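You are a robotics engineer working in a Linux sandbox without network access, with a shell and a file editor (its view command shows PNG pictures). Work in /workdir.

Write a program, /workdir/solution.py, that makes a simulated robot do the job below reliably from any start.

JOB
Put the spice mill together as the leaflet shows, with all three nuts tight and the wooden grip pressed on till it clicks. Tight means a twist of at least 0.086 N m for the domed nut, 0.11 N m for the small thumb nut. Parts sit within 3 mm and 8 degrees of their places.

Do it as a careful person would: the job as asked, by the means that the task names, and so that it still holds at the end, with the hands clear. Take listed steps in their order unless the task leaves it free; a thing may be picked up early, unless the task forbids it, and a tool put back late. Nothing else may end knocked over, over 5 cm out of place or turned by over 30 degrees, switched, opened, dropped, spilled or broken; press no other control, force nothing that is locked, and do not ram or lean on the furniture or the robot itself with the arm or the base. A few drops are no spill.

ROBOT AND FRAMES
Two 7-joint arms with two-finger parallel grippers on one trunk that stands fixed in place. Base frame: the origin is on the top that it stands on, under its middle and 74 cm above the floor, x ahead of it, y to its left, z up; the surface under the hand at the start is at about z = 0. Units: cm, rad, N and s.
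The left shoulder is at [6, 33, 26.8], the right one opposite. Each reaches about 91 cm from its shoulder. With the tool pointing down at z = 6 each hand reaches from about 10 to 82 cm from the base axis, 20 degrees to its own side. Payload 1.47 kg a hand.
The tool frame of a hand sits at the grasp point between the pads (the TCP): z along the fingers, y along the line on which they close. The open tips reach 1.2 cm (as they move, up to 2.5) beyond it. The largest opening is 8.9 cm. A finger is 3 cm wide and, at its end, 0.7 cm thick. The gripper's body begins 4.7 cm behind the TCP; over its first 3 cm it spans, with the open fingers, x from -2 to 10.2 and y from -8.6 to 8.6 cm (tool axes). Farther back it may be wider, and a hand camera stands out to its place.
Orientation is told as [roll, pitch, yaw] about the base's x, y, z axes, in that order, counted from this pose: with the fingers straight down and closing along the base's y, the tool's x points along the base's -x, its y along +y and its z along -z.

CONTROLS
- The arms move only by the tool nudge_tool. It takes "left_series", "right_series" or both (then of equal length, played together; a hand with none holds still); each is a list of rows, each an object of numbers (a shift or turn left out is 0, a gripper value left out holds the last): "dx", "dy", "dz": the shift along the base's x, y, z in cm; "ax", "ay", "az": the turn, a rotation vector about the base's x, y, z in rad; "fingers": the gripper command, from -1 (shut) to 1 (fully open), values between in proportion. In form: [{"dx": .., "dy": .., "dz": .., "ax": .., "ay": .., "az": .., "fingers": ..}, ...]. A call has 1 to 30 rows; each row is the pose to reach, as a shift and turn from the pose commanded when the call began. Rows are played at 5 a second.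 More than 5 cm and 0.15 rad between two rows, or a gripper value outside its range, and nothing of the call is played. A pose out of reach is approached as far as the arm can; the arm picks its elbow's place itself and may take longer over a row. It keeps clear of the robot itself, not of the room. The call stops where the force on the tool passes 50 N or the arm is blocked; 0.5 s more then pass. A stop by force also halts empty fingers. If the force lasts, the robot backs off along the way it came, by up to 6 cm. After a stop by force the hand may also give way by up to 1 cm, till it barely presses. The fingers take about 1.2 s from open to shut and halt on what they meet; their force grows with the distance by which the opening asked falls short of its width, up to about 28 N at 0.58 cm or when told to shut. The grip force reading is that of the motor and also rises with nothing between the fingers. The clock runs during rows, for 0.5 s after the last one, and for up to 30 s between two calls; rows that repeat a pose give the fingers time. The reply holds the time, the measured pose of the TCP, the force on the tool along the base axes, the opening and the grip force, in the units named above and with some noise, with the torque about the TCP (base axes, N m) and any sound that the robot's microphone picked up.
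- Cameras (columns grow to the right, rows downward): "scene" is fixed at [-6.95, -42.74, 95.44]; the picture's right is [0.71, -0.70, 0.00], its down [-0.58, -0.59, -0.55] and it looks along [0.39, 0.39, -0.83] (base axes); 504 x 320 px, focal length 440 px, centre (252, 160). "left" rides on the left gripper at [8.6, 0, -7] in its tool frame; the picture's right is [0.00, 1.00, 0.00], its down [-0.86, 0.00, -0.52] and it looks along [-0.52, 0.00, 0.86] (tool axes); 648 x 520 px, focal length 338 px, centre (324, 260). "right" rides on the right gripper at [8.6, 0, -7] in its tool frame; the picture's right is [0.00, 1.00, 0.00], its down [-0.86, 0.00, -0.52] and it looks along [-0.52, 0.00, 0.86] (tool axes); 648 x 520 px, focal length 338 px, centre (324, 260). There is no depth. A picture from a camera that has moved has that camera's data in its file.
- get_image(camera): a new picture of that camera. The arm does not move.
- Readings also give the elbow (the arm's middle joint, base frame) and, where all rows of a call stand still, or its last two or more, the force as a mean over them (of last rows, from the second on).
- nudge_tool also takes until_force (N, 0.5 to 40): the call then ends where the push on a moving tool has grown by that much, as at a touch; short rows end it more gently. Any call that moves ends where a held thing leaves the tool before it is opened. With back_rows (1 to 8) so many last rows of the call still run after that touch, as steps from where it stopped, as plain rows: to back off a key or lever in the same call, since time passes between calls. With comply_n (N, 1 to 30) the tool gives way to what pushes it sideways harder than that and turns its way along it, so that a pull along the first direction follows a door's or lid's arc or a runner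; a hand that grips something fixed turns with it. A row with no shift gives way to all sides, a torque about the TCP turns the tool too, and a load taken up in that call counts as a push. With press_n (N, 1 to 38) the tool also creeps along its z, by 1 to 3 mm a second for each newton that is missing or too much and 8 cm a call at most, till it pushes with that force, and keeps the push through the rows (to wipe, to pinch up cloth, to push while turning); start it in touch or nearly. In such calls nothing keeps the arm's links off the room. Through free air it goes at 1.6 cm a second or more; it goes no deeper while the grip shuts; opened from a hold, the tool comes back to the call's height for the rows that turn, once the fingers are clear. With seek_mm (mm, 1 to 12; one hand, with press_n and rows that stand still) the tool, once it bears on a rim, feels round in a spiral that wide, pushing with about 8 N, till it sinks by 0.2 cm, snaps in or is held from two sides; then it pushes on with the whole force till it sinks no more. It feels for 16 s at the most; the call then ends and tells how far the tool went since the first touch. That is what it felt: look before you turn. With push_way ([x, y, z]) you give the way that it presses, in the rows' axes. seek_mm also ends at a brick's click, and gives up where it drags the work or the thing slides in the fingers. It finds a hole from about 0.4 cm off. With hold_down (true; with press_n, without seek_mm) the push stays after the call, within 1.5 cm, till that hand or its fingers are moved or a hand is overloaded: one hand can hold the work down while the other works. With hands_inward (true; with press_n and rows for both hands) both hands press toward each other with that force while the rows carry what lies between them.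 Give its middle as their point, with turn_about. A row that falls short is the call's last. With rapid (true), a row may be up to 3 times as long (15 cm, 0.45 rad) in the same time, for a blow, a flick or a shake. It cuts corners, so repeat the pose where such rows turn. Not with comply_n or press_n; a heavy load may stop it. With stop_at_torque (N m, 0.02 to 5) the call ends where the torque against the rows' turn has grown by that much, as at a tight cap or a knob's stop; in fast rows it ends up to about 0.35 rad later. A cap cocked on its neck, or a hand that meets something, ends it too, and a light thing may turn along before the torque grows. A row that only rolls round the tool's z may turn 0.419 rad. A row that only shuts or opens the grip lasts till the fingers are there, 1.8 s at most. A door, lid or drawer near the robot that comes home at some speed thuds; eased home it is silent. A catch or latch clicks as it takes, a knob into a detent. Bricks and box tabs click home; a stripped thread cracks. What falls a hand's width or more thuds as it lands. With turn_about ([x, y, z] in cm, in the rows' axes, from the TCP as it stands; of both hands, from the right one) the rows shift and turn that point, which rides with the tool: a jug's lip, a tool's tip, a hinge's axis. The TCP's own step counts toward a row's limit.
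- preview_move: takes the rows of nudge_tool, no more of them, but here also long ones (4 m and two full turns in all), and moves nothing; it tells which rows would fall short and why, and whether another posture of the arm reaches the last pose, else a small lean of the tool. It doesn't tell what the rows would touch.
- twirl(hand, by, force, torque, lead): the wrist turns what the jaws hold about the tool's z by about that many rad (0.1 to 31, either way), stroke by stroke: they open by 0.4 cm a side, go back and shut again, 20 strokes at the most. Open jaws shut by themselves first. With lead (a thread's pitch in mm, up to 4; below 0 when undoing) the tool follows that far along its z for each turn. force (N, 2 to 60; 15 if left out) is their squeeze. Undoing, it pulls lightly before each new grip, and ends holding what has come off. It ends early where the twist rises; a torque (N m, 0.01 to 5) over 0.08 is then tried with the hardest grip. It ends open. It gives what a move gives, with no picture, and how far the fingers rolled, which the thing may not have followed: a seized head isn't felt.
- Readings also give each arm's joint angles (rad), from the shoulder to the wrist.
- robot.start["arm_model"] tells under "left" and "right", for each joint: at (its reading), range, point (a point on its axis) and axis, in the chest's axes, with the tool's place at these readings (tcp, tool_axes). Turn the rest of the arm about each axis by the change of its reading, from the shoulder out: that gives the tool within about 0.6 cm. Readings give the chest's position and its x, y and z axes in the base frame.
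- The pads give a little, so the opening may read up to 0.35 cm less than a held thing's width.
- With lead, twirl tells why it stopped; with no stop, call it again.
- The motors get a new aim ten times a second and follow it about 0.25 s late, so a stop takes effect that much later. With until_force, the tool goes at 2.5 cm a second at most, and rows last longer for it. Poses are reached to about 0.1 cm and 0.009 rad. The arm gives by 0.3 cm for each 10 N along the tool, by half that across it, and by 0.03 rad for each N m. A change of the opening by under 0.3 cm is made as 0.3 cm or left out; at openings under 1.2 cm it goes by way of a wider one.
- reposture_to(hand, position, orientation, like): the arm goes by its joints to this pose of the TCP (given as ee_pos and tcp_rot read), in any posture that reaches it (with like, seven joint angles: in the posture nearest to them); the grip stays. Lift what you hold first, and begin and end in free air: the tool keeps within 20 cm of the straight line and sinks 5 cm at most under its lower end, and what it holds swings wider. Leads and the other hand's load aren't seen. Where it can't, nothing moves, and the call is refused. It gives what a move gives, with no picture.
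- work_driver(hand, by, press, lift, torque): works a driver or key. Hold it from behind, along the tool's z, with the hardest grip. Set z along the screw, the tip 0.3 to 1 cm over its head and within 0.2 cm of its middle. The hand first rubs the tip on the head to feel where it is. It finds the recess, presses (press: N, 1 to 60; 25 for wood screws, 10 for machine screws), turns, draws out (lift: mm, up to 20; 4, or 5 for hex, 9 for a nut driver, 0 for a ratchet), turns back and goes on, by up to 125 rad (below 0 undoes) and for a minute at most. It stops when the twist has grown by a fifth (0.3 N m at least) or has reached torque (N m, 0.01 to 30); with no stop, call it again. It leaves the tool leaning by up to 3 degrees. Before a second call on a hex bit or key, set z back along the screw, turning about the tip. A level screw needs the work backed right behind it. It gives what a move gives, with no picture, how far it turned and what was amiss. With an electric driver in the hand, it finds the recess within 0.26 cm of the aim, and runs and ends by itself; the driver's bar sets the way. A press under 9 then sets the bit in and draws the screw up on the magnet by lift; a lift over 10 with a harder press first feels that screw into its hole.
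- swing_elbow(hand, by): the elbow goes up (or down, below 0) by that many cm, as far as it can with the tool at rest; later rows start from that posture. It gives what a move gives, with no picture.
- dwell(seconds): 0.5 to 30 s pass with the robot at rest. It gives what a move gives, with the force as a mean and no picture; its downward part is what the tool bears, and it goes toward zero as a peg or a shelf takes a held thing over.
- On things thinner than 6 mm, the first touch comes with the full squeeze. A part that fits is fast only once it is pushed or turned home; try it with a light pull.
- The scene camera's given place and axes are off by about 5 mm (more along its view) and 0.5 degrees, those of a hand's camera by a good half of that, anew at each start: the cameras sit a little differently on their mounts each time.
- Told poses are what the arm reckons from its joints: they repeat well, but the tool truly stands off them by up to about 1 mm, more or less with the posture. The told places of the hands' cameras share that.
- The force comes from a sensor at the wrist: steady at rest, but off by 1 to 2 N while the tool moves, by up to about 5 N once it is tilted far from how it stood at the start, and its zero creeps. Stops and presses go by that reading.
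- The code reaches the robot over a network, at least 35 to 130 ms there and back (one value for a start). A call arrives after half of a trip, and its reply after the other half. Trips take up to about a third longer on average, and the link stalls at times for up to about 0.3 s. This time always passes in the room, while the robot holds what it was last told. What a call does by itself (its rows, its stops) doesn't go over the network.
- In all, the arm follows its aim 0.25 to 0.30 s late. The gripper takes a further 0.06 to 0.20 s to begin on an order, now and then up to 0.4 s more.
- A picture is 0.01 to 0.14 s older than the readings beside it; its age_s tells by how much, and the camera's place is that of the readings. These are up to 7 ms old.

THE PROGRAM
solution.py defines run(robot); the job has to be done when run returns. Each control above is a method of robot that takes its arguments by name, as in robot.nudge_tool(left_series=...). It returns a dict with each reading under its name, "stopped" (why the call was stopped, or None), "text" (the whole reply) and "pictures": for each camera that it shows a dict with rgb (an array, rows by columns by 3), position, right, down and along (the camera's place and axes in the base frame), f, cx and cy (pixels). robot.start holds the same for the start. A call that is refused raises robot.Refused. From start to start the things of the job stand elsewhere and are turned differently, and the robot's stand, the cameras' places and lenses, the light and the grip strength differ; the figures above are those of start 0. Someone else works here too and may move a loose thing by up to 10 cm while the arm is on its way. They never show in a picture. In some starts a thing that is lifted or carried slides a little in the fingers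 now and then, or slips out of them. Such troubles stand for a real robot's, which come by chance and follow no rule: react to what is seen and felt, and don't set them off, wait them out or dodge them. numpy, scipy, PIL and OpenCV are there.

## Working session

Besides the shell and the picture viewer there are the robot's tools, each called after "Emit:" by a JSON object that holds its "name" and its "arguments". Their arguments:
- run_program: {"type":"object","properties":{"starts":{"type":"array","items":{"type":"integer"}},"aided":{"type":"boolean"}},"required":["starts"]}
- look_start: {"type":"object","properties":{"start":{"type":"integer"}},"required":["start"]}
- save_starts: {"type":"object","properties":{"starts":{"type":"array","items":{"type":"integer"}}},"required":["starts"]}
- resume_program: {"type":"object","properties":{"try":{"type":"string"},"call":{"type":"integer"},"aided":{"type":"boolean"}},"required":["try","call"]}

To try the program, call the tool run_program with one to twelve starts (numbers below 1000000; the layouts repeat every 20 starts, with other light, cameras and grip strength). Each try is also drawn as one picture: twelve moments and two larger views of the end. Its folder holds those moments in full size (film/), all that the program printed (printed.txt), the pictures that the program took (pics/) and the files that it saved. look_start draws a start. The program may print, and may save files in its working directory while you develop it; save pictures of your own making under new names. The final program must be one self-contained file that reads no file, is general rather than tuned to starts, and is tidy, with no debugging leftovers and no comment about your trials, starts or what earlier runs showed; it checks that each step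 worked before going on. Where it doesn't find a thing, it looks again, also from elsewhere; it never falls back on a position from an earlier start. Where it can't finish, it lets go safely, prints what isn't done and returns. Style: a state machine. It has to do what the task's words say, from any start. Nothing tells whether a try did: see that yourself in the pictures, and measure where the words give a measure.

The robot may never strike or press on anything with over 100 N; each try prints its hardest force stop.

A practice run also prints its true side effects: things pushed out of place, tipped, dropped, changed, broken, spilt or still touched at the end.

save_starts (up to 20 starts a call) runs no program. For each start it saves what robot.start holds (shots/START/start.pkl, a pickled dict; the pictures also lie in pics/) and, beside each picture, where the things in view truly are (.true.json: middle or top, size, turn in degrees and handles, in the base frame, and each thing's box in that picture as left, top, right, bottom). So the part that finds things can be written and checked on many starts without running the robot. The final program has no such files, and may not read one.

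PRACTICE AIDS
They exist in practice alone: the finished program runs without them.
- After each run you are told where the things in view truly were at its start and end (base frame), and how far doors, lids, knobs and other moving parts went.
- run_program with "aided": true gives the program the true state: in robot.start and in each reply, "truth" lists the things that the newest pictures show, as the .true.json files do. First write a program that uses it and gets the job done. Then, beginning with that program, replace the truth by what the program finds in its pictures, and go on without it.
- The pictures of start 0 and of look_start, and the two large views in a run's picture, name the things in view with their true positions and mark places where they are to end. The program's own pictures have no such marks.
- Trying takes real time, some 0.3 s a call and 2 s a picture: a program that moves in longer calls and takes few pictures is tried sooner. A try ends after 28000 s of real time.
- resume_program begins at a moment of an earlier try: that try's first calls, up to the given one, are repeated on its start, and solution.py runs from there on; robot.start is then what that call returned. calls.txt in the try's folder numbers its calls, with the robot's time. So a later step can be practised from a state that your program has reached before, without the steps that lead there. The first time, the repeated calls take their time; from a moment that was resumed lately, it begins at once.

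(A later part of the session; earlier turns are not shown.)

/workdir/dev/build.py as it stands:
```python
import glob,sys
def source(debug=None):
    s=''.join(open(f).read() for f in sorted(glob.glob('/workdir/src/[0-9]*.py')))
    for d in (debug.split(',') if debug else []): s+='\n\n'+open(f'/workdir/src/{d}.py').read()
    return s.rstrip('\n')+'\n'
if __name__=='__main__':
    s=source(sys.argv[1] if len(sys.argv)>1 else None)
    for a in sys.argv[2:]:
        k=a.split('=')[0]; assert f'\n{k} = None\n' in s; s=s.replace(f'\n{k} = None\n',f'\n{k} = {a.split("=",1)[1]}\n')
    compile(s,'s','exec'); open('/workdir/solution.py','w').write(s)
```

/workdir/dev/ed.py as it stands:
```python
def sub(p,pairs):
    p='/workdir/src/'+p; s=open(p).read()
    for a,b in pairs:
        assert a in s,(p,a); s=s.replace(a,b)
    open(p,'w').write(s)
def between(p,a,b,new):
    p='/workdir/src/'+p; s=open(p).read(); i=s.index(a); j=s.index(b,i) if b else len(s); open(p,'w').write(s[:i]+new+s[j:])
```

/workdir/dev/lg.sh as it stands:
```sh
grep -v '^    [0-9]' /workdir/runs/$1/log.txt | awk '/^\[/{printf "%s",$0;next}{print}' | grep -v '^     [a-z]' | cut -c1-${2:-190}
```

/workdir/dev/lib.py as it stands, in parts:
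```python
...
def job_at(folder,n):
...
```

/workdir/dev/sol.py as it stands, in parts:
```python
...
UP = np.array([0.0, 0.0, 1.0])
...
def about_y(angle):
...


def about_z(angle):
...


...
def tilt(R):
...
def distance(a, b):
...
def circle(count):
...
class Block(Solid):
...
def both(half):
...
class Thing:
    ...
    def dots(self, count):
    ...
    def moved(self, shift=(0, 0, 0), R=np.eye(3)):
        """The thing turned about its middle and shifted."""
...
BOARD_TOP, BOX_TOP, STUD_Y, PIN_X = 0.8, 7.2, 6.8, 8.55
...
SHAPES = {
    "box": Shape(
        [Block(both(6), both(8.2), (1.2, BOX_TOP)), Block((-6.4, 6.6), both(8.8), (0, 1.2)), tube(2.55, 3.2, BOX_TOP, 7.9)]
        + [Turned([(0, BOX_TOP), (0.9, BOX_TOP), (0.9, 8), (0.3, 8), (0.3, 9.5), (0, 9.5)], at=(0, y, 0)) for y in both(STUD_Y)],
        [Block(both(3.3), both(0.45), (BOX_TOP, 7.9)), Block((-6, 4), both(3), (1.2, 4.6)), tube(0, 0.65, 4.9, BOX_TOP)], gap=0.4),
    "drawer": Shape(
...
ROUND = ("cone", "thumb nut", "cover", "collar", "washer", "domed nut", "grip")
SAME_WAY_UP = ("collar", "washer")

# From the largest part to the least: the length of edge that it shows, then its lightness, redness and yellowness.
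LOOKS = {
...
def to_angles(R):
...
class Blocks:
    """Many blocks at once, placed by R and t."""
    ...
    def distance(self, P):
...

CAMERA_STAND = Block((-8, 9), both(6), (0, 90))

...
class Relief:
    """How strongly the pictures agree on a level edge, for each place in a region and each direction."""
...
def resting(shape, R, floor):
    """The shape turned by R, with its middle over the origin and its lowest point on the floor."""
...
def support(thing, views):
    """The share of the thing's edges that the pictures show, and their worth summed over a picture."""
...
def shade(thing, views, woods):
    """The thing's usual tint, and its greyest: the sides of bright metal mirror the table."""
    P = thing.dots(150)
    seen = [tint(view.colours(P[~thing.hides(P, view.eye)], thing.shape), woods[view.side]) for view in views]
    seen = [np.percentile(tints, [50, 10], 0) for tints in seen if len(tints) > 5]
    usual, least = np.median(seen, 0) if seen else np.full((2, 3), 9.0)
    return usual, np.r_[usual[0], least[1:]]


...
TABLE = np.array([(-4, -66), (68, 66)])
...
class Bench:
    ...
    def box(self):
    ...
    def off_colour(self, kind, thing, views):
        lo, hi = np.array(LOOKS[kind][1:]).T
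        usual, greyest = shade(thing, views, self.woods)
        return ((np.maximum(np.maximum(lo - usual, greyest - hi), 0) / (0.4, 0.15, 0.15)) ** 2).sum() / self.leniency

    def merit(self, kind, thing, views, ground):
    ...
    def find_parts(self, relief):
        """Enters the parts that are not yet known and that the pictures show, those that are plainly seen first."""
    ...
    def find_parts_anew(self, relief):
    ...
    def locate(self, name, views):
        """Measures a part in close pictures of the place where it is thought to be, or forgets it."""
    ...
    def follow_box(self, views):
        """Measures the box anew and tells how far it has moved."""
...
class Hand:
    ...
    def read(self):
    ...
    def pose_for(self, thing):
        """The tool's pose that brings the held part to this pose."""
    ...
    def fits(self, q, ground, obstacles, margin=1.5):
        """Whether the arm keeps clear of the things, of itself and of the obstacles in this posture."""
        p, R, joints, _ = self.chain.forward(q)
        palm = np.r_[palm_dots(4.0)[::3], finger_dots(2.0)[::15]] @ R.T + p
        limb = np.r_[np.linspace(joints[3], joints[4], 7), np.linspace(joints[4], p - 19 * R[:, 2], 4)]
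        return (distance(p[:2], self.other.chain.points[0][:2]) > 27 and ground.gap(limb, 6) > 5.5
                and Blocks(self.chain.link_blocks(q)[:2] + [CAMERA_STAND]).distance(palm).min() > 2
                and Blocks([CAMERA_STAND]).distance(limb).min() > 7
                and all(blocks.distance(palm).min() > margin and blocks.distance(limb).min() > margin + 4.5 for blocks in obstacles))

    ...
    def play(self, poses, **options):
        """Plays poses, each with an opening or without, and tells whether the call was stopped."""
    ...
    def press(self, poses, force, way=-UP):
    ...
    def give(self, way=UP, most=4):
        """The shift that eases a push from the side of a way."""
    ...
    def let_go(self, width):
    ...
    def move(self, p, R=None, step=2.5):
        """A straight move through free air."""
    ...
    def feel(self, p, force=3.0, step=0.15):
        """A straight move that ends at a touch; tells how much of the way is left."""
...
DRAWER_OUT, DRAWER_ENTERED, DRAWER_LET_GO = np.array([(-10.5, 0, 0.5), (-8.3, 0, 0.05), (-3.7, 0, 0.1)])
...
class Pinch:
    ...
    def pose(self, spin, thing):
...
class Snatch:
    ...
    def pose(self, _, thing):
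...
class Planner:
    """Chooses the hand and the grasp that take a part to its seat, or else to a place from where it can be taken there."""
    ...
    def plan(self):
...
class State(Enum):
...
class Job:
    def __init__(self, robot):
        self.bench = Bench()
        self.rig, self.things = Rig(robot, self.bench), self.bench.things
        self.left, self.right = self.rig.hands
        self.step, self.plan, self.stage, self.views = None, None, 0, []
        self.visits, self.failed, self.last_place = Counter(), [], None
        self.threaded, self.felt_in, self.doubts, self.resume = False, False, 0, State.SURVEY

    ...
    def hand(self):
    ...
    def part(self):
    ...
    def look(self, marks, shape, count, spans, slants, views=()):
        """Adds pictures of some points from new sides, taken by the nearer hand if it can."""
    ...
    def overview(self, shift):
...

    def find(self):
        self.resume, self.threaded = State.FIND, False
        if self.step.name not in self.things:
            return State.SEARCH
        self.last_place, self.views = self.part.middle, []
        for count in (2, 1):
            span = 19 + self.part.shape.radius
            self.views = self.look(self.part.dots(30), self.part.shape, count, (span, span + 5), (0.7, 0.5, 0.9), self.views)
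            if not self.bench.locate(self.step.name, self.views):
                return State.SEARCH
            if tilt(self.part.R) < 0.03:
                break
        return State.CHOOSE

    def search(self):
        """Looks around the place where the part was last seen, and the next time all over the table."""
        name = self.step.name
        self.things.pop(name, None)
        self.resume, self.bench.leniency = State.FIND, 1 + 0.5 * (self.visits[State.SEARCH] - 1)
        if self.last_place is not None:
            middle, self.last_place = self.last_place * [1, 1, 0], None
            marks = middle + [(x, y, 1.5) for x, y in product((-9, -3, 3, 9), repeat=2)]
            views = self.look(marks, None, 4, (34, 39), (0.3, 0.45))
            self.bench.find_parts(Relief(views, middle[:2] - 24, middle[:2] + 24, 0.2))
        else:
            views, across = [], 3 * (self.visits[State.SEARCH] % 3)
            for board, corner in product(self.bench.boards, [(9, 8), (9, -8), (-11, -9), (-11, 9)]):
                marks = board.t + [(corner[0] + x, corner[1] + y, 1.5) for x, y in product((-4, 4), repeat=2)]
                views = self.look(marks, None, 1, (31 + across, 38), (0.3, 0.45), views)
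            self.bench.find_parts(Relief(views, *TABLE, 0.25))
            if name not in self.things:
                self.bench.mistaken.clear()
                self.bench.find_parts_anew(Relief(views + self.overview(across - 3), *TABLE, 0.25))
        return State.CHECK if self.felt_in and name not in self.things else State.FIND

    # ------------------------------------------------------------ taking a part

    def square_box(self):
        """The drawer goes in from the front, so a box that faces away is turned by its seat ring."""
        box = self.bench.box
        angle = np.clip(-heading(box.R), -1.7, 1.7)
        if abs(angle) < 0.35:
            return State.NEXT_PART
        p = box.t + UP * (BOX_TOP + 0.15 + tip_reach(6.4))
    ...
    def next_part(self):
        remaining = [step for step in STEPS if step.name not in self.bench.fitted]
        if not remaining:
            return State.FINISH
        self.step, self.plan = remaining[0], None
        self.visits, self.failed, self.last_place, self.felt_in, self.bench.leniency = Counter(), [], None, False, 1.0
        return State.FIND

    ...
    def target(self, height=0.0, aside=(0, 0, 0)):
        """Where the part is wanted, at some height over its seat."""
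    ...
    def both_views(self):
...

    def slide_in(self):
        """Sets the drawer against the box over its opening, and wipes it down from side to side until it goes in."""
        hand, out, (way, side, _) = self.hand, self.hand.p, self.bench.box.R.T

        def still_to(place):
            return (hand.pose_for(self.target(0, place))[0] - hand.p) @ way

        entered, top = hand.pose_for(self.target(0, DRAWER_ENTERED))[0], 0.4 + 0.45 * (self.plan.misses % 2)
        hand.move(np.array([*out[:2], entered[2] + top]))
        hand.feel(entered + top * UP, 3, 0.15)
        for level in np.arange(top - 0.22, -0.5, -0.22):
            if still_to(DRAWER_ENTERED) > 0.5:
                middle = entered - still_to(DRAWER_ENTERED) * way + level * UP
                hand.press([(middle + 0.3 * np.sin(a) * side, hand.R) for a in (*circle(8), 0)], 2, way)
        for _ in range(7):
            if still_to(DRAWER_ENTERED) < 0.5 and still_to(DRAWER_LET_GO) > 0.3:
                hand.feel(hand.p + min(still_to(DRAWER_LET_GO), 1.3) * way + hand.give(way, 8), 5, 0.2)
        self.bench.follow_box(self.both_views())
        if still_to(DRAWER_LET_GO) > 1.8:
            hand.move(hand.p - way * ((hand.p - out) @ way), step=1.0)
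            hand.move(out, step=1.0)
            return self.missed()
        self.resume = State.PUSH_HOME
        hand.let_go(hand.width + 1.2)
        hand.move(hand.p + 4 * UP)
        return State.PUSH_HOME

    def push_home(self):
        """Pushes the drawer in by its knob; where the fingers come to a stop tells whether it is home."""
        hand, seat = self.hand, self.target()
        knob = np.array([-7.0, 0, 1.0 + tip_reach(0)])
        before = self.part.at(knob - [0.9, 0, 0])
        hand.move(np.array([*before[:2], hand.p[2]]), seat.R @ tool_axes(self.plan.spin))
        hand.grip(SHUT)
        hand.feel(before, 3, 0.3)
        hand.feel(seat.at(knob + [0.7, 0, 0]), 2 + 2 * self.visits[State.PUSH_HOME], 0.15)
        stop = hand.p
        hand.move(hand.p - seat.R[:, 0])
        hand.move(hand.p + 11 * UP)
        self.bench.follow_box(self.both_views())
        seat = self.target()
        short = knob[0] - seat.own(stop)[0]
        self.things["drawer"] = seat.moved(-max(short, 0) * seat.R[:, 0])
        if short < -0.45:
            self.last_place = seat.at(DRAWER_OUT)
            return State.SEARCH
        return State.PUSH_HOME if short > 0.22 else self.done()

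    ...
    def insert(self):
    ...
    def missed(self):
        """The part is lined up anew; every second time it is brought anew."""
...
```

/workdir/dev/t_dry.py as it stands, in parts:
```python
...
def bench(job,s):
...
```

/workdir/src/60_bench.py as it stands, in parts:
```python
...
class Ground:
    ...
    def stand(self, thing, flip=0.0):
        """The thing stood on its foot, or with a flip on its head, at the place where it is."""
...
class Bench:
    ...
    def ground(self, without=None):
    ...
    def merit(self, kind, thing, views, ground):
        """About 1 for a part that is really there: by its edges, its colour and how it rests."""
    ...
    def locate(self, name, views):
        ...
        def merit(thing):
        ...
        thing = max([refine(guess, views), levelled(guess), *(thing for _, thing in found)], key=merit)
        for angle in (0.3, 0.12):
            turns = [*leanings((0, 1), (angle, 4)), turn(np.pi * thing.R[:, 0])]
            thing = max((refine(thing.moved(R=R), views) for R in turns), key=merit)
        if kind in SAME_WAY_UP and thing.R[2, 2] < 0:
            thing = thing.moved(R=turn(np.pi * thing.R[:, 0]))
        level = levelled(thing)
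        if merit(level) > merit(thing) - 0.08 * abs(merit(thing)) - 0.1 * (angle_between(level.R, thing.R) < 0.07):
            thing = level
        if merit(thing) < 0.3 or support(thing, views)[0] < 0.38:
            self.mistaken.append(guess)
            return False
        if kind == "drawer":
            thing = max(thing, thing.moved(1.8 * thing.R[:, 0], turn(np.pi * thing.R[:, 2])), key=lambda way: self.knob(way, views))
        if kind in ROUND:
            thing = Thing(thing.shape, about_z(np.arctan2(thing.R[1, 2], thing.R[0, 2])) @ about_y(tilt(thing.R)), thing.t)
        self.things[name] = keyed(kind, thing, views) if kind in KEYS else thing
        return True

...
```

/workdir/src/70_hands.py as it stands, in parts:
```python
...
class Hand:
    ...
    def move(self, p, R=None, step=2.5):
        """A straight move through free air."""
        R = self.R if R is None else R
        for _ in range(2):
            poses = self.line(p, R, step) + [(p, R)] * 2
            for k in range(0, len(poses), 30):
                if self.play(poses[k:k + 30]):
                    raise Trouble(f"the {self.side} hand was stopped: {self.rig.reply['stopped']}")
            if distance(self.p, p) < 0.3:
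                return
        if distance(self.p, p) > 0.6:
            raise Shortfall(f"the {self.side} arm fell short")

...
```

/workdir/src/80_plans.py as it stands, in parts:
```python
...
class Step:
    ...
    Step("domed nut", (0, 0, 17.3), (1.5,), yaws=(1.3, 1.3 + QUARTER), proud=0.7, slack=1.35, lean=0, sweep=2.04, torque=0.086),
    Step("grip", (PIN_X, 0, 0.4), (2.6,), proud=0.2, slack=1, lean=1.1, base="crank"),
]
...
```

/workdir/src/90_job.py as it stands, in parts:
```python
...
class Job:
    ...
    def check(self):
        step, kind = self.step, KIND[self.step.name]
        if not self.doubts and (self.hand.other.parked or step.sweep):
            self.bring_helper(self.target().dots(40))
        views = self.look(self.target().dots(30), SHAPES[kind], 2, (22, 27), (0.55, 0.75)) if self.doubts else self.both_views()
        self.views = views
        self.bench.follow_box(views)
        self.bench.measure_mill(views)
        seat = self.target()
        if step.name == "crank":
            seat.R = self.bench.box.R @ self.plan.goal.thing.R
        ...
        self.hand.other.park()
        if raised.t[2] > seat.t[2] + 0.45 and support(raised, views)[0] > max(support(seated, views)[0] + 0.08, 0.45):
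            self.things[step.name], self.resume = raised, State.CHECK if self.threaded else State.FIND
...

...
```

```bash
cd /workdir; export OMP_NUM_THREADS=1 OPENBLAS_NUM_THREADS=1; python - <<'E'
import sys; sys.path.insert(0,'dev')
from ed import *
sub('20_parts.py',[('SAME_WAY_UP = ("collar", "washer")\n','SAME_WAY_UP = ("collar", "washer")\nSTEEL = ("spindle", "cone", "ring", "cover", "washer")\n')])
sub('60_bench.py',[('''        return ((np.maximum(np.maximum(lo - usual, greyest - hi), 0) / (0.4, 0.15, 0.15)) ** 2).sum() / self.leniency
''','''        excess = np.maximum(lo - usual, (greyest if kind in STEEL else usual) - hi)
        return ((np.maximum(excess, 0) / (0.4, 0.15, 0.15)) ** 2).sum() / self.leniency
''')])
sub('50_search.py',[('the sides of bright metal mirror the table','the sides of a steel part mirror the table')])
sub('40_body.py',[('CAMERA_STAND = Block((-8, 9), both(6), (0, 90))','TRUNK = Block((-8, 6.5), both(5), (0, 90))')])
sub('70_hands.py',[('[CAMERA_STAND]).distance(palm)','[TRUNK]).distance(palm)'),('Blocks([CAMERA_STAND]).distance(limb).min() > 7','Blocks([TRUNK]).distance(limb).min() > 8.5')])
between('90_job.py','    def find(self):','    # ------------------------------------------------------------ taking a part','''    def find(self):
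        self.resume, self.threaded = State.FIND, False
        if self.step.name not in self.things:
            return State.SEARCH
        self.last_place, self.views = self.part.middle, []
        for count in (2, 1):
            span = 19 + self.part.shape.radius
            self.views = self.look(self.part.dots(30), self.part.shape, count, (span, span + 5), (0.7, 0.5, 0.9), self.views)
            if not self.bench.locate(self.step.name, self.views):
                return State.SEARCH
            if tilt(self.part.R) < 0.03:
                break
        self.searches = 0
        return State.CHOOSE

    def search(self):
        """Looks around the place where the part was last seen; the next time all over the table, and then at all loose parts anew."""
        name, turn = self.step.name, self.searches % 3
        self.things.pop(name, None)
        self.resume, self.bench.leniency, self.searches = State.FIND, 1 + 0.5 * self.searches, self.searches + 1
        if self.last_place is not None and turn == 0:
            middle = self.last_place * [1, 1, 0]
            marks = middle + [(x, y, 1.5) for x, y in product((-9, -3, 3, 9), repeat=2)]
            views = self.look(marks, None, 4, (34, 39), (0.3, 0.45))
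            self.bench.find_parts(Relief(views, middle[:2] - 24, middle[:2] + 24, 0.2))
        else:
            views, across = [], 3 * (self.searches % 4 % 3)
            for board, corner in product(self.bench.boards, [(9, 8), (9, -8), (-11, -9), (-11, 9)]):
                marks = board.t + [(corner[0] + x, corner[1] + y, 1.5) for x, y in product((-4, 4), repeat=2)]
                views = self.look(marks, None, 1, (31 + across, 38), (0.3, 0.45), views)
            if turn < 2:
                self.bench.find_parts(Relief(views, *TABLE, 0.25))
            if name not in self.things:
                self.bench.mistaken.clear()
                self.bench.find_parts_anew(Relief(views + self.overview(across - 3), *TABLE, 0.25))
        return State.CHECK if self.felt_in and name not in self.things else State.FIND

''')
sub('90_job.py',[('name, turn = self.step.name, self.searches % 3','name, level = self.step.name, self.searches % 3'),('is not None and turn == 0','is not None and level == 0'),('            if turn < 2:','            if level < 2:'),
('self.visits, self.failed, self.last_place = Counter(), [], None\n','self.visits, self.failed, self.last_place, self.searches = Counter(), [], None, 0\n'),
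('''        self.step, self.plan = remaining[0], None
        self.visits, self.failed, self.last_place, self.felt_in, self.bench.leniency = Counter(), [], None, False, 1.0
''','''        self.step, self.plan, self.felt_in, self.bench.leniency = remaining[0], None, False, 1.0
        self.visits, self.failed, self.last_place, self.searches = Counter(), [], None, 0
''')])
between('90_job.py','    def slide_in(self):','    def push_home','''    def slide_in(self):
        """Sets the drawer against the box over its opening, and wipes it down from side to side until it goes in."""
        hand, out, (way, side, _) = self.hand, self.hand.p, self.bench.box.R.T

        def still_to(place):
            return (hand.pose_for(self.target(0, place))[0] - hand.p) @ way

        entered, top = hand.pose_for(self.target(0, DRAWER_ENTERED))[0], 0.4 + 0.45 * (self.plan.misses % 2)
        hand.move(np.array([*out[:2], entered[2] + top]))
        hand.feel(entered + top * UP, 3, 0.15)
        for level in np.arange(top - 0.2, -0.45, -0.2):
            before = still_to(DRAWER_ENTERED)
            if before < 0.5 or hand.force[2] > 2.5:
                break
            hand.press([(entered - before * way + level * UP + 0.3 * np.sin(a) * side, hand.R) for a in (*circle(8), 0)], 2, way)
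            if still_to(DRAWER_ENTERED) < before - 0.1:
                hand.feel(hand.p + 1.2 * way, 3, 0.15)
        for _ in range(9):
            leg = min(still_to(DRAWER_LET_GO), 1.3)
            if still_to(DRAWER_ENTERED) < 0.5 and leg > 0.3 and hand.feel(hand.p + leg * way + hand.give(way, 8), 5, 0.2) > 0.3:
                ease = np.clip(entered[2] + 0.1 - hand.p[2], -0.2, 0.2)  # it binds: the hand is too high or too low
                hand.play([(hand.p + s * ease * UP, hand.R) for s in (0.5, 1, 1)], until_force=4)
        self.bench.follow_box(self.both_views())
        if still_to(DRAWER_LET_GO) > 1.8:
            hand.feel(hand.p + max(entered[2] - hand.p[2], 0.1) * UP, 4)
            hand.feel(hand.p - way * ((hand.p - out) @ way), 10, 0.3)
            return self.missed()
        self.resume = State.PUSH_HOME
        hand.let_go(hand.width + 1.2)
        hand.move(hand.p + 4 * UP)
        return State.PUSH_HOME

''')
E
grep -n CAMERA_STAND -r src dev/*.py | grep -v sol.py; cat > dev/t_108.py <<'E'
from lib import *
job=job_at('032_start108',460); job.next_part()
job.rig.reply=job.rig.robot.T[466][3]
for h in job.rig.hands: h.read()
for pos,yaw,tl in (((10.84,0.9),109,67),((10.84,0.9),0,67),((10,4),200,67),((9,-8),30,0),((8,9),30,180),((7,-14),30,67)):
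    th=resting(SHAPES['thumb nut'],about_z(np.radians(yaw))@about_y(np.radians(tl)),0); th=th.moved([*(np.array(pos)-th.middle[:2]),0])
    job.things[job.step.name]=th; t0=time.time(); p=Planner(job.rig,job.step,[]).plan()
    print(pos,tl,p and (p.hand.side,round(p.cost,1),type(p.pinch).__name__,to_angles(p.pinch.pose(p.spin,th)[1]),p.q,p.goal.thing.middle),round(time.time()-t0))
E
cd dev; python t_108.py 2>&1 | tail | cut -c1-330; python t_conf.py 032_start114 2>&1 | tail -4 | cut -c1-260
```

```text
dev/t_ref.py:22:                    st=Blocks([CAMERA_STAND])
(10.84, 0.9) 67 ('right', np.float64(3.3), 'Snatch', [np.float64(0.0), np.float64(-0.7), np.float64(-2.3561944901923453)], array([0.75, 0.51, 0.5 , 2.1 , 0.07, 1.21, 0.44]), array([ 19.  , -30.  ,   1.79])) 3
(10.84, 0.9) 67 ('left', np.float64(2.1), 'Pinch', [np.float64(1.2158250133754166e-16), np.float64(-0.38397243543875265), np.float64(3.141592653589793)], array([ 1.39,  0.07, -0.17,  2.63,  0.62,  0.68,  0.69]), array([17., 10.,  1.])) 1
(10, 4) 67 ('right', np.float64(2.1), 'Pinch', [np.float64(0.0), np.float64(-0.5977752688080578), np.float64(-2.7925268031909276)], array([0.8 , 0.37, 0.42, 2.26, 0.37, 0.97, 0.6 ]), array([ 47.  , -21.  ,   1.08])) 5
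(9, -8) 0 ('right', np.float64(1.3), 'Pinch', [np.float64(0.0), np.float64(-0.39269908169872414), np.float64(2.8797932657906435)], array([ 1.49, -0.23, -0.29,  2.96,  0.67,  0.54,  0.87]), array([19., -4.,  1.])) 3
(8, 9) 180 ('left', np.float64(5.1), 'Pinch', [np.float64(-7.364350909686296e-17), np.float64(-0.589048622548086), np.float64(-3.141592653589793)], array([ 1.35, -0.07, -0.25,  2.83,  0.72,  0.81,  0.48]), array([28.  , 22.  ,  1.88])) 5
(7, -14) 67 ('right', np.float64(3.3), 'Pinch', [np.float64(-0.2831298308440224), np.float64(-0.5494447889860561), np.float64(-2.3628949891083293)], array([ 1.22, -0.12, -0.18,  2.87,  0.51,  0.91, -0.07]), array([ 47., -21.,   1.])) 2
032_start114 collar | collar 0.84 [-1.44 -0.1  -0.22] [-1.44 -0.34 -0.33]
032_start114 domed nut | domed nut 1.20 [-0.56 -0.06  0.35] [-0.56 -0.25 -0.23] | thumb nut 0.47 [-0.42  0.1   0.41] [-0.42  0.05  0.03] | thumb nut 0.45 [-0.38  0.08  0.12] [-0.38 -0.02 -0.02]
032_start114 thumb nut | thumb nut 1.18 [-0.72  0.17  0.48] [-0.72  0.02  0.08] | domed nut 1.03 [-0.56  0.    0.58] [-0.56 -0.17 -0.02] | thumb nut 1.02 [-0.6   0.12  0.61] [-0.6   0.07  0.28] | ? 0.35 [-0.14 -0.01 -0.01] [-0.14 -0.22 -0.27]
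032_start114 grip | grip 1.01 [ 0.04 -0.01  0.08] [ 0.04 -0.13 -0.03] | domed nut 0.84 [-0.43 -0.12  0.05] [-0.43 -0.32 -0.35] | ? 0.30 [-0.16 -0.05 -0.08] [-0.16 -0.24 -0.28] | thumb nut 0.29 [-0.21  0.03  0.1 ] [-0.21 -0.12 -0.02]
```

```bash
cd /workdir; export OMP_NUM_THREADS=1 OPENBLAS_NUM_THREADS=1; cat dev/sum.py | head -40; python dev/sum.py 032 2>&1 | cut -c1-260 | tail -40; for s in 100 102 104 109; do awk '/PRESS_ON grip/{f=1} f{print} /^  =>/{f=0}' runs/032_start$s/log.txt | grep -v ' pic ' | grep -i "uf\|until\|=>" | sed 's/stopped in row/row/; s/ (\(left\|right\) hand): the force.* HEARD/ HEARD/; s/until_force/uf/; s/^    //; s/ r [-0-9.,]* w / w /' | cut -c1-150; tail -1 runs/032_start$s/log.txt| cut -c1-50;  grep "=> NEXT_PART.* grip at" runs/032_start$s/log.txt; done
```

```text
import re,sys,glob
AB=dict(SURVEY='V',SQUARE_BOX='Q',FIND='f',SEARCH='S',CHOOSE='',GRASP='g',SET_DOWN='D',CARRY='c',LINE_UP='l',SLIDE_IN='s',PUSH_HOME='p',INSERT='i',START_THREAD='t',SCREW='w',PRESS_ON='P',RELEASE='',CHECK='k',RECOVER='!',NEXT_PART='')
for d in sorted(glob.glob(f'/workdir/runs/{sys.argv[1]}_start*'),key=lambda d:int(d.split('start')[1])):
    out=[];cur=None
    try: L=open(d+'/log.txt').read()
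    except OSError: continue
    for m in re.finditer(r'^\[(\d+) (\d+)s\] (\w+) ?(.*)$',L,re.M):
        n,t,s,p=m.groups()
        if s=='NEXT_PART': continue
        if p!=cur: out.append([p,n,'']); cur=p
        out[-1][2]+=AB[s]
    easy=('fgclik','fgclilik','fgclsp','fgDfgclitwk','fgclitwk','VQ','fgcliPk','fgDfgcliPk')
    print(d.split('/')[-1][4:],' '.join(f"{''.join(w[:4] for w in p.split()[:1])}@{n}:{s[:70]}" for p,n,s in out if s not in easy or s=='fgclilik' and p[:4] not in('ring','hopp')),'|',cur)
Traceback (most recent call last):
  File "/workdir/dev/sum.py", line 11, in <module>
    out[-1][2]+=AB[s]
                ~~^^^
KeyError: 'GAUGE'
847 r 24 uf=3 p 39.48,-4.67,22.59 w 0.99 F -1.4,-0.1,2.9 Tz 0.000 STOP row 23 (right hand): the force on the tool change
848 r 10 uf=14 p 39.55,-4.66,22.59 w 0.99 F -1.6,-0.3,4.6 Tz 0.000 STOP row 10 (right hand): the force on the tool change
849 r 13 uf=22 p 39.76,-4.66,22.39 w 0.99 F -1.6,-4.6,21.2 Tz 0.040 HEARD snap
  => CHECK cpu 0.1 grip at [39.45 -4.72 18.45] tilt 1 yaw -54 | err [ 0.05 -0.02 -0.05] tilt 0 yaw 171
    861 r reposture_to  p 19.97,-55.02,32.02 r -0.
  => NEXT_PART cpu 0.9 grip at [39.44 -4.76 18.28] tilt 1 yaw -55 | err [ 0.04 -0.06 -0.12] tilt 0 yaw 168
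1030 l 24 uf=3 p 34.85,1.59,22.62 w 1.01 F -0.6,-0.2,1.5 Tz -0.010 STOP row 23 (left hand): the force on the tool changed
1031 l 10 uf=14 p 35.00,1.48,22.49 w 1.01 F -1.6,1.2,14.1 Tz 0.000
1032 l 13 uf=22 p 35.29,1.42,22.29 w 1.08 F -1.0,5.9,30.1 Tz 0.020 HEARD snap
  => TROUBLE the left hand was stopped: row 4 (left hand): the held thing left the tool; the commanded pose is now the measured one cpu 0.1 grip at [3
    1042 l reposture_to  p 19.94,54.97,31.97 r 0.0
  => NEXT_PART cpu 0.9 grip at [34.98  1.58 18.22] tilt 1 yaw -76 | err [ 0.08 -0.02 -0.18] tilt 0 yaw -36
779 l 24 uf=3 p 36.52,-1.47,22.64 w 0.99 F 0.7,-0.2,0.4 Tz 0.000 STOP row 22 (left hand): the force on the tool changed
780 l 10 uf=14 p 36.62,-1.51,22.42 w 1.04 F 0.0,2.6,12.4 Tz 0.010 HEARD snap
  => CHECK cpu 0.1 grip at [36.43 -1.43 18.19] tilt 2 yaw 152 | err [ 0.03 -0.13 -0.31] tilt 0 yaw 64
    790 l reposture_to  p 19.96,54.99,31.95 r 0.00
  => NEXT_PART cpu 1.0 grip at [36.44 -1.34 18.25] tilt 1 yaw 153 | err [ 0.04 -0.04 -0.15] tilt 0 yaw 65
849 r 24 uf=3 p 37.28,-13.30,22.52 w 1.03 F -0.8,0.2,1.1 Tz 0.020 STOP row 22 (right hand): the force on the tool change
850 r 10 uf=14 p 37.39,-13.31,22.51 w 1.03 F -0.7,0.5,2.9 Tz 0.020 STOP row 10 (right hand): the force on the tool change
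851 r 13 uf=22 p 37.59,-13.24,22.30 w 1.18 F -1.7,-2.8,20.8 Tz 0.030 HEARD snap
  => CHECK cpu 0.1 grip at [ 37.24 -13.38  18.31] tilt 1 yaw -10 | err [ 0.04  0.02 -0.19] tilt 0 yaw 161
    864 r reposture_to  p 19.95,-54.98,32.01 r -0.
  => NEXT_PART cpu 1.6 grip at [ 37.3  -13.41  18.29] tilt 1 yaw -9 | err [ 0.   -0.01 -0.11] tilt 0 yaw 158
```

```bash
cd /workdir; export OMP_NUM_THREADS=1 OPENBLAS_NUM_THREADS=1; sed -i "s/AB=dict(SURVEY='V',/AB=dict(GAUGE='',SURVEY='V',/" dev/sum.py; python dev/sum.py 032 2>&1 | cut -c1-300; cat > dev/nuts.py <<'E'
import re,sys,glob
for d in sorted(glob.glob(f'/workdir/runs/{sys.argv[1]}_start*'),key=lambda d:int(d.split('start')[1])):
    L=open(d+'/log.txt').read(); out=[]
    for m in re.finditer(r'\] SCREW (\w+)[^\n]*\n(.*?)\n  =>',L,re.S):
        ls=[l for l in m[2].split('\n') if ' Tz ' in l]
        st=[i for i,l in enumerate(ls) if 'stop_at' in l]
        if not st: out.append(m[1]+' -'); continue
        first=float(re.search(r'Tz (\S+)',ls[st[0]])[1]); tz=[float(re.search(r'Tz (\S+)',l)[1]) for l in ls[st[-1]:st[-1]+9] if re.match(r' +\d+ . (4|6) ',l) and re.search(r' w 2\.[01-5]',l)]
        out.append(f"{m[1]} n{len(st)} free {first:.2f} end {tz}")
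    snap=len(re.findall('HEARD snap',L)); other=set(re.findall('HEARD (.*)',L))-{'snap'}
    print(d.split('start')[1],'; '.join(out),'snap',snap,other or '')
E
python dev/nuts.py 032 | cut -c1-250
```

```text
start100 grip@721:fgDfgfgclikgclikPk | grip
start102 draw@29:fgfgclsp righ@277:fgDfgDfgDfgDfgDfgDfgDfgDfgDfgclitwk left@543:fgDfgDfgclitwk grip@900:fgclikgclilikgclikP!k | grip
start104 cran@536:fg!fgclik grip@736:fgclikPk | grip
start105 righ@255:fg!fgDfgD!Dfgclitwk grip@757:fgclikPk | grip
start106 draw@30:fgclsls!clsls!Dfgclsls!clsls!Dfgclsp righ@493:fg!fgDfgclitwk coll@743:fg!fg!fgclik grip@969:fgclikPk | grip
start107 draw@29:fgDfgclsls!clsp righ@343:fgDfgc!fgclitwk coll@622:fgc!fgc!fSfgclik grip@901:fgclikgclikPk | grip
start108 draw@29:fgclsls!clsls!Dfgclsp hopp@325:fgDfgclilik righ@384:fgDfgc!fSf!f!f!f!f!f!f!f!f!f!f!f!f!f!f!f!f!f!f!f | right thumb nut
start109 cone@112:fgDfgclik coll@517:fgfgclik grip@761:fgclikkgclikPk | grip
start112 @0:VQQQ draw@59:fgDfgclsp ring@208:fg!fSfgclilik hopp@291:fgDfgclilik grip@824:fgDfgclikPk | grip
start114 righ@259:fSfSfSfSfSfSfSfSfSfSf | right thumb nut
start115 grip@730:fSfgclikPk | grip
start119 draw@29:fgDfgclsp ring@185:fg!fgclilik hopp@250:fgDfgclilik grip@783:fgclikP!k | grip
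100 right n21 free 0.02 end [-0.1, 0.19]; left n18 free 0.03 end [-0.06, 0.13, 0.16, 0.07, 0.19]; domed n18 free 0.02 end [-0.11, 0.01, 0.19] snap 1 
102 right n18 free 0.04 end [-0.11, 0.13, 0.25]; left n18 free 0.01 end [0.01, 0.16, 0.14, 0.21]; domed n18 free 0.00 end [-0.08, -0.01, 0.11, 0.09, 0.09, 0.12, 0.12, 0.16] snap 1 
104 right n18 free 0.03 end [-0.15, 0.1, 0.16]; left n18 free 0.02 end [-0.11, 0.12, 0.07, 0.23]; domed n18 free 0.02 end [] snap 1 
105 right n18 free 0.02 end [-0.14, 0.14, 0.21]; left n20 free 0.00 end [-0.03, 0.07, 0.14]; domed n18 free 0.01 end [-0.03, 0.01, 0.19] snap 1 
106 right n19 free 0.00 end [0.01, 0.01, 0.04, 0.02, 0.07, 0.04, 0.14, 0.19]; left n18 free 0.02 end [-0.1, 0.14, 0.09, 0.2]; domed n18 free -0.01 end [-0.15, -0.03, 0.14] snap 1 
107 right n21 free 0.04 end [0.02, 0.19]; left n19 free 0.01 end [0.0, 0.04, 0.06, 0.08, 0.08, 0.15, 0.08, 0.1, 0.18]; domed n18 free 0.02 end [-0.09, 0.01, 0.16] snap 1 {'thud'}
108  snap 0 {'thud'}
109 right n18 free 0.04 end [-0.11, 0.15, 0.12, 0.18, 0.22]; left n19 free 0.04 end [-0.09, 0.14, 0.17, 0.22]; domed n18 free 0.04 end [0.03, 0.04, 0.23] snap 1 
112 right n19 free 0.04 end [-0.04, 0.08, 0.07, 0.12, 0.14, 0.24]; left n19 free 0.05 end [-0.03, 0.09, 0.09, 0.08, 0.13, 0.16, 0.16, 0.23]; domed n18 free -0.01 end [-0.14, -0.03, 0.15] snap 1 
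114  snap 0 
115 right n18 free 0.03 end [-0.09, 0.09, 0.08, 0.12, 0.12, 0.2]; left n19 free 0.02 end [-0.05, 0.2]; domed n18 free 0.03 end [-0.13, 0.0, 0.17] snap 1 
119 right n18 free 0.03 end [-0.06, 0.09, 0.22]; left n18 free 0.03 end [-0.06, 0.09, 0.09, 0.1, 0.15, 0.18, 0.08, 0.2]; domed n18 free 0.02 end [-0.04, 0.01, 0.15, 0.15, 0.16] snap 1 
```

```bash
cd /workdir; awk '/SCREW domed/{f=1} f{print} /^  =>/{f=0}' runs/032_start104/log.txt | tail -12 | sed 's/stopped in row/row/; s/ (\(left\|right\) hand):.*//' | cut -c1-130; bash dev/lg.sh 032_start102 200 | grep "right thumb" | grep "FIND right\|CHOOSE right" | sed 's/right thumb nut//g; s/cpu [0-9.]*//' | cut -c1-150;  bash dev/lg.sh 032_start102 200 | grep " grip " | sed 's/cpu [0-9.]*//' | cut -c1-150
```

```text
    721 l 6 stop_at_torque=0.1 p 36.09,7.24,20.02 r 0.00,-0.01,0.26 w 2.56 F -0.2,-0.1,-0.2 Tz 0.000
    722 l 9  p 36.07,7.25,20.02 r 0.00,0.00,2.31 w 2.56 F 1.0,-0.2,0.0 Tz 0.000
    723 l 6 stop_at_torque=0.1 p 36.05,7.23,19.99 r 0.00,0.01,0.88 w 2.60 F -0.1,-0.7,0.3 Tz -0.100 STOP row 5
    724 l 4  p 36.06,7.23,20.00 r 0.00,0.01,0.82 w 2.60 F 0.4,-0.6,0.2 Tz 0.000
    725 l 4  p 36.08,7.23,19.99 r 0.00,0.01,0.77 w 2.60 F 0.9,-1.1,0.0 Tz 0.130
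    726 l 4  p 36.08,7.24,19.99 r 0.00,0.01,0.70 w 2.60 F 0.5,-0.1,0.2 Tz 0.130
    727 l 4  p 36.09,7.24,19.99 r 0.00,0.01,0.64 w 2.60 F 0.4,-0.5,0.1 Tz 0.150
    728 l 2  p 36.09,7.24,19.99 r 0.00,0.01,0.63 w 3.51 F 0.6,-0.7,0.1 Tz 0.000
    729 l 5  p 36.08,7.25,25.00 r 0.00,0.01,0.63 w 3.51 F 0.2,-0.7,-0.3 Tz 0.000
    730 r 2  p 36.54,-3.19,16.63 r 0.00,-1.00,1.61 w 4.96 F -2.7,1.2,0.4 Tz -0.370
    731 r 7  p 36.95,-12.46,22.55 r 0.00,-1.00,1.61 w 4.96 F -2.9,1.5,0.4 Tz -0.390
  => CHECK cpu 0.3 domed nut at [36.16  7.28 18.42] tilt 0 yaw -3 | err [-0.04  0.08 -1.48] tilt 1 yaw 190
[277 525s] FIND   => CHOOSE   at [ 16.68 -15.13   1.  ] tilt 0 yaw -18 | err [-0.02  0.07 -0.  ] tilt 0 yaw 79
[285 538s] CHOOSE   => GRASP  right seat False cost 1.7 x 0.0 lean -0.20 aside 0 depth 0.4 open 3.9 drop 0.00
[298 571s] FIND   => CHOOSE   at [28.08 -4.    1.67] tilt 1 yaw -74 | err [-0.02 -0.   -0.13] tilt 0 yaw 111
[307 585s] CHOOSE   => GRASP  left seat False cost 1.0 x 0.0 lean -0.39 aside 0 depth 0.6 open 3.9 drop 0.00
[324 626s] FIND   => CHOOSE   at [17.51 11.8   1.18] tilt 1 yaw 151 | err [0.11 0.1  0.18] tilt 0 yaw 121
[331 634s] CHOOSE   => GRASP  left seat False cost 1.6 x 0.0 lean -0.39 aside 0 depth 0.6 open 3.9 drop 0.00
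[346 668s] FIND   => CHOOSE   at [17.14 12.11  1.17] tilt 2 yaw 158 | err [0.14 0.11 0.17] tilt 0 yaw 135
[353 677s] CHOOSE   => GRASP  left seat False cost 2.8 x 0.0 lean -0.20 aside 0 depth 0.6 open 3.9 drop 0.00
[367 713s] FIND   => CHOOSE   at [31.05 30.01  1.99] tilt 1 yaw -166 | err [0.15 0.11 0.19] tilt 0 yaw 172
[372 718s] CHOOSE   => GRASP  left seat False cost 2.7 x 0.0 lean -0.39 aside 0 depth 0.6 open 3.9 drop 0.00
[383 747s] FIND   => CHOOSE   at [30.96 30.03  1.99] tilt 2 yaw -149 | err [0.16 0.13 0.19] tilt 0 yaw 172
[390 755s] CHOOSE   => GRASP  left seat False cost 3.8 x 0.0 lean -0.39 aside 0 depth 0.6 open 3.9 drop 0.00
[401 790s] FIND   => CHOOSE   at [40.98 41.13  2.01] tilt 1 yaw -114 | err [0.08 0.13 0.21] tilt 0 yaw 152
[408 798s] CHOOSE   => GRASP  left seat False cost 3.9 x 0.0 lean 0.00 aside 0 depth 0.6 open 3.9 drop 0.00
[419 835s] FIND   => CHOOSE   at [41.1  40.92  2.02] tilt 1 yaw -144 | err [0.2  0.12 0.22] tilt 0 yaw 175
[424 841s] CHOOSE   => GRASP  left seat False cost 4.1 x 0.0 lean -0.20 aside 0 depth 0.6 open 3.9 drop 0.00
[435 879s] FIND   => CHOOSE   at [34.97 35.08  2.02] tilt 1 yaw 154 | err [0.17 0.08 0.22] tilt 0 yaw 154
[440 884s] CHOOSE   => GRASP  right seat False cost 4.3 x 0.0 lean -0.39 aside 0 depth 0.6 open 3.9 drop 0.00
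[456 942s] FIND   => CHOOSE   at [24.16 -9.27  1.8 ] tilt 0 yaw -58 | err [-0.04  0.13  0.  ] tilt 0 yaw -30
[461 947s] CHOOSE   => GRASP  right seat True cost 2.5 x 0.0 lean 0.00 aside 0 depth 0.6 open 3.9 drop 0.00
[900 1818s] FIND grip  => CHOOSE  grip at [ 51.59 -14.53   1.2 ] tilt 87 yaw -91 | err [-0.01  0.17 -0.1 ] tilt 88 yaw -88
[909 1835s] CHOOSE grip  => GRASP  right seat True cost 0.7 x 0.0 lean -0.98 aside 0 depth 0.4 open 4.3 drop 0.00
[909 1835s] GRASP grip  => CARRY  grip at [ 51.56 -14.58   4.74] tilt 87 yaw -101 | err [-0.04  0.12  3.44] tilt 88 yaw -88
[916 1850s] CARRY grip  => LINE_UP  grip at [35.2   1.48 23.9 ] tilt 0 yaw -61 | err [-0.1  -0.02 -0.1 ] tilt 1 yaw -15
[924 1863s] LINE_UP grip  => INSERT  grip at [34.7   1.56 20.69] tilt 1 yaw -62 | err [-0.2  -0.14 -0.11] tilt 2 yaw -16
[929 1869s] INSERT grip  => RELEASE  grip at [34.74  1.62 18.38] tilt 1 yaw -62 | err [-0.16 -0.08 -2.42] tilt 2 yaw -16
[930 1874s] RELEASE grip  => CHECK  grip at [34.74  1.62 18.38] tilt 1 yaw -62 | err [-0.16 -0.08 -2.42] tilt 2 yaw -16
[934 1880s] CHECK grip  => CHOOSE  grip at [34.75  1.61 18.53] tilt 2 yaw -63 | err [-0.15  0.01  0.03] tilt 0 yaw -16
[938 1884s] CHOOSE grip  => GRASP  left seat True cost 0.0 x 0.0 lean 0.00 aside 0 depth 0.6 open 4.3 drop 0.00
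[938 1884s] GRASP grip  => CARRY  grip at [35.05  1.65 22.08] tilt 1 yaw -63 | err [0.15 0.05 3.58] tilt 0 yaw -16
[950 1909s] CARRY grip  => LINE_UP  grip at [34.6   2.1  23.45] tilt 1 yaw -63 | err [ 0.    0.4  -0.05] tilt 1 yaw -16
[957 1918s] LINE_UP grip  => INSERT  grip at [35.12  1.7  20.76] tilt 1 yaw -60 | err [ 0.12  0.4  -0.14] tilt 2 yaw -13
[962 1924s] INSERT grip  => LINE_UP  grip at [35.12  1.7  20.74] tilt 1 yaw -60 | err [ 0.12  0.4  -0.16] tilt 2 yaw -13
[972 1946s] LINE_UP grip  => INSERT  grip at [34.93  1.73 20.72] tilt 1 yaw -61 | err [ 0.03  0.53 -0.18] tilt 4 yaw -15
[980 1952s] INSERT grip  => RELEASE  grip at [34.92  1.86 19.09] tilt 1 yaw -61 | err [ 0.02  0.66 -1.81] tilt 4 yaw -15
[987 1969s] RELEASE grip  => CHECK  grip at [34.92  1.86 19.09] tilt 1 yaw -61 | err [ 0.02  0.66 -1.81] tilt 4 yaw -15
[991 1975s] CHECK grip  => CHOOSE  grip at [35.02  1.74 18.63] tilt 1 yaw -61 | err [0.12 0.14 0.13] tilt 0 yaw -20
[994 1978s] CHOOSE grip  => GRASP  right seat True cost 0.3 x 0.0 lean 0.00 aside 0 depth 0.6 open 4.3 drop 0.00
[994 1978s] GRASP grip  => CARRY  grip at [34.99  1.78 22.11] tilt 1 yaw -62 | err [0.09 0.18 3.61] tilt 0 yaw -20
[1004 2001s] CARRY grip  => LINE_UP  grip at [34.81  1.87 23.74] tilt 3 yaw -77 | err [0.11 0.07 0.14] tilt 0 yaw -35
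[1011 2010s] LINE_UP grip  => INSERT  grip at [34.76  1.72 20.97] tilt 0 yaw -76 | err [-0.04  0.22  0.27] tilt 2 yaw -34
[1016 2017s] INSERT grip  => RELEASE  grip at [34.88  1.67 18.63] tilt 0 yaw -76 | err [ 0.08  0.17 -2.07] tilt 2 yaw -34
[1017 2021s] RELEASE grip  => CHECK  grip at [34.88  1.67 18.63] tilt 0 yaw -76 | err [ 0.08  0.17 -2.07] tilt 2 yaw -34
[1021 2028s] CHECK grip  => PRESS_ON  grip at [34.78  1.62 18.31] tilt 1 yaw -76 | err [-0.02  0.02 -0.19] tilt 0 yaw -34
[1024 2031s] PRESS_ON grip  => TROUBLE the left hand was stopped: stopped in row 4 (left hand): the held thing left the tool; the commanded pose is no
[1033 2055s] RECOVER grip  => CHECK  grip at [34.78  1.62 18.31] tilt 1 yaw -76 | err [-0.02  0.02 -0.19] tilt 0 yaw -34
[1035 2059s] CHECK grip  => NEXT_PART  grip at [34.98  1.58 18.22] tilt 1 yaw -76 | err [ 0.08 -0.02 -0.18] tilt 0 yaw -36
[1040 2068s] NEXT_PART grip  => FINISH 
```

```bash
cd /workdir; export OMP_NUM_THREADS=1 OPENBLAS_NUM_THREADS=1; python - <<'E'
import sys; sys.path.insert(0,'dev')
from ed import *
sub('60_bench.py',[('''            thing = level
        if merit(thing) < 0.3 or support(thing, views)[0] < 0.38:
            self.mistaken.append(guess)
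            return False
''','''            thing = level
        if merit(thing) < 0.3 or support(thing, views)[0] < 0.38:
            self.mistaken.append(guess)
            return False
        if kind.endswith("nut") and tilt(thing.R) < 0.1:  # it has no rest at so slight a tilt
            thing = ground.stand(thing)
''')])
sub('80_plans.py',[('Step("grip", (PIN_X, 0, 0.4), (2.6,), proud=0.2,','Step("grip", (PIN_X, 0, 0.55), (2.5,), proud=0.2,')])
sub('90_job.py',[('''        if raised.t[2] > seat.t[2] + 0.45 and support(raised''','''        most = 0.9 if step.name == "grip" else 0.45
        if raised.t[2] > seat.t[2] + most and support(raised''')])
sub('70_hands.py',[('''        """A straight move through free air."""
        R = self.R if R is None else R
''','''        """A straight move through free air; slow and short ones, made close to things, end at a firm touch."""
        R = self.R if R is None else R
        guard = {"until_force": 20} if step <= 1 or distance(p, self.p) < 1.5 else {}
'''),('if self.play(poses[k:k + 30]):','if self.play(poses[k:k + 30], **guard):')])
E
grep -n "def resting" -A8 src/*.py | cut -c1-170; grep -n "^def confirm\|STANDING =\|LEVEL =\|SHIFT_ONLY =\|^FREE" src/*.py; bash dev/dry_all.sh 2 14 2>&1 | tail -5 | cut -c1-250
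```

```text
src/50_search.py:84:def resting(shape, R, floor):
src/50_search.py-85-    """The shape turned by R, with its middle over the origin and its lowest point on the floor."""
src/50_search.py-86-    return Thing(shape, R, [*-(R @ shape.middle)[:2], floor - (shape.skin @ R[2]).min()])
src/50_search.py-87-
src/50_search.py-88-
src/50_search.py-89-def leanings(*rings):
src/50_search.py-90-    return [turn(angle * np.array([np.cos(a), np.sin(a), 0])) for angle, count in rings for a in circle(count)]
src/50_search.py-91-
src/50_search.py-92-
src/30_vision.py:107:FREE = np.diag([0.5, 0.5, 0.5, 1, 1, 1]) ** 2
src/30_vision.py:108:LEVEL = np.diag([0.5, 0.5, 300, 3000, 3000, 1]) ** 2
src/30_vision.py:109:STANDING = np.diag([1, 1, 30, 50, 50, 300]) ** 2
src/30_vision.py:110:SHIFT_ONLY = np.diag([1, 1, 300, 3000, 3000, 3000]) ** 2
446 131 {'FIND': 5, 'CHOOSE': 36, 'CARRY': 13, 'CHECK': 2}
--- 14
The spice mill is put together.
drawe:l 0.9 l-0.2; spind:l 0.0 l0.0; cone:l 2.1 l-0.6 d0.6; ring:l 0.8 l-0.6; hoppe:l 1.4 l0.0; right:r>DOWN 1.0 l-0.6; right:l 0.1 l0.0; left :r>DOWN 4.6 l2.6; left :r>DOWN 3.6 l0.8 d0.0; left :r 1.0 l0.0; cover:r 0.2 l-0.2; colla:r 1.0 l-0.6; crank
495 142 {'FIND': 9, 'CHOOSE': 46, 'GRASP': 1, 'CARRY': 16, 'CHECK': 3}
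```

```bash
cd /workdir; rm -rf old/src033; cp -r src old/src033; python dev/build.py debug; grep -c . solution.py
```

```text
2106
```

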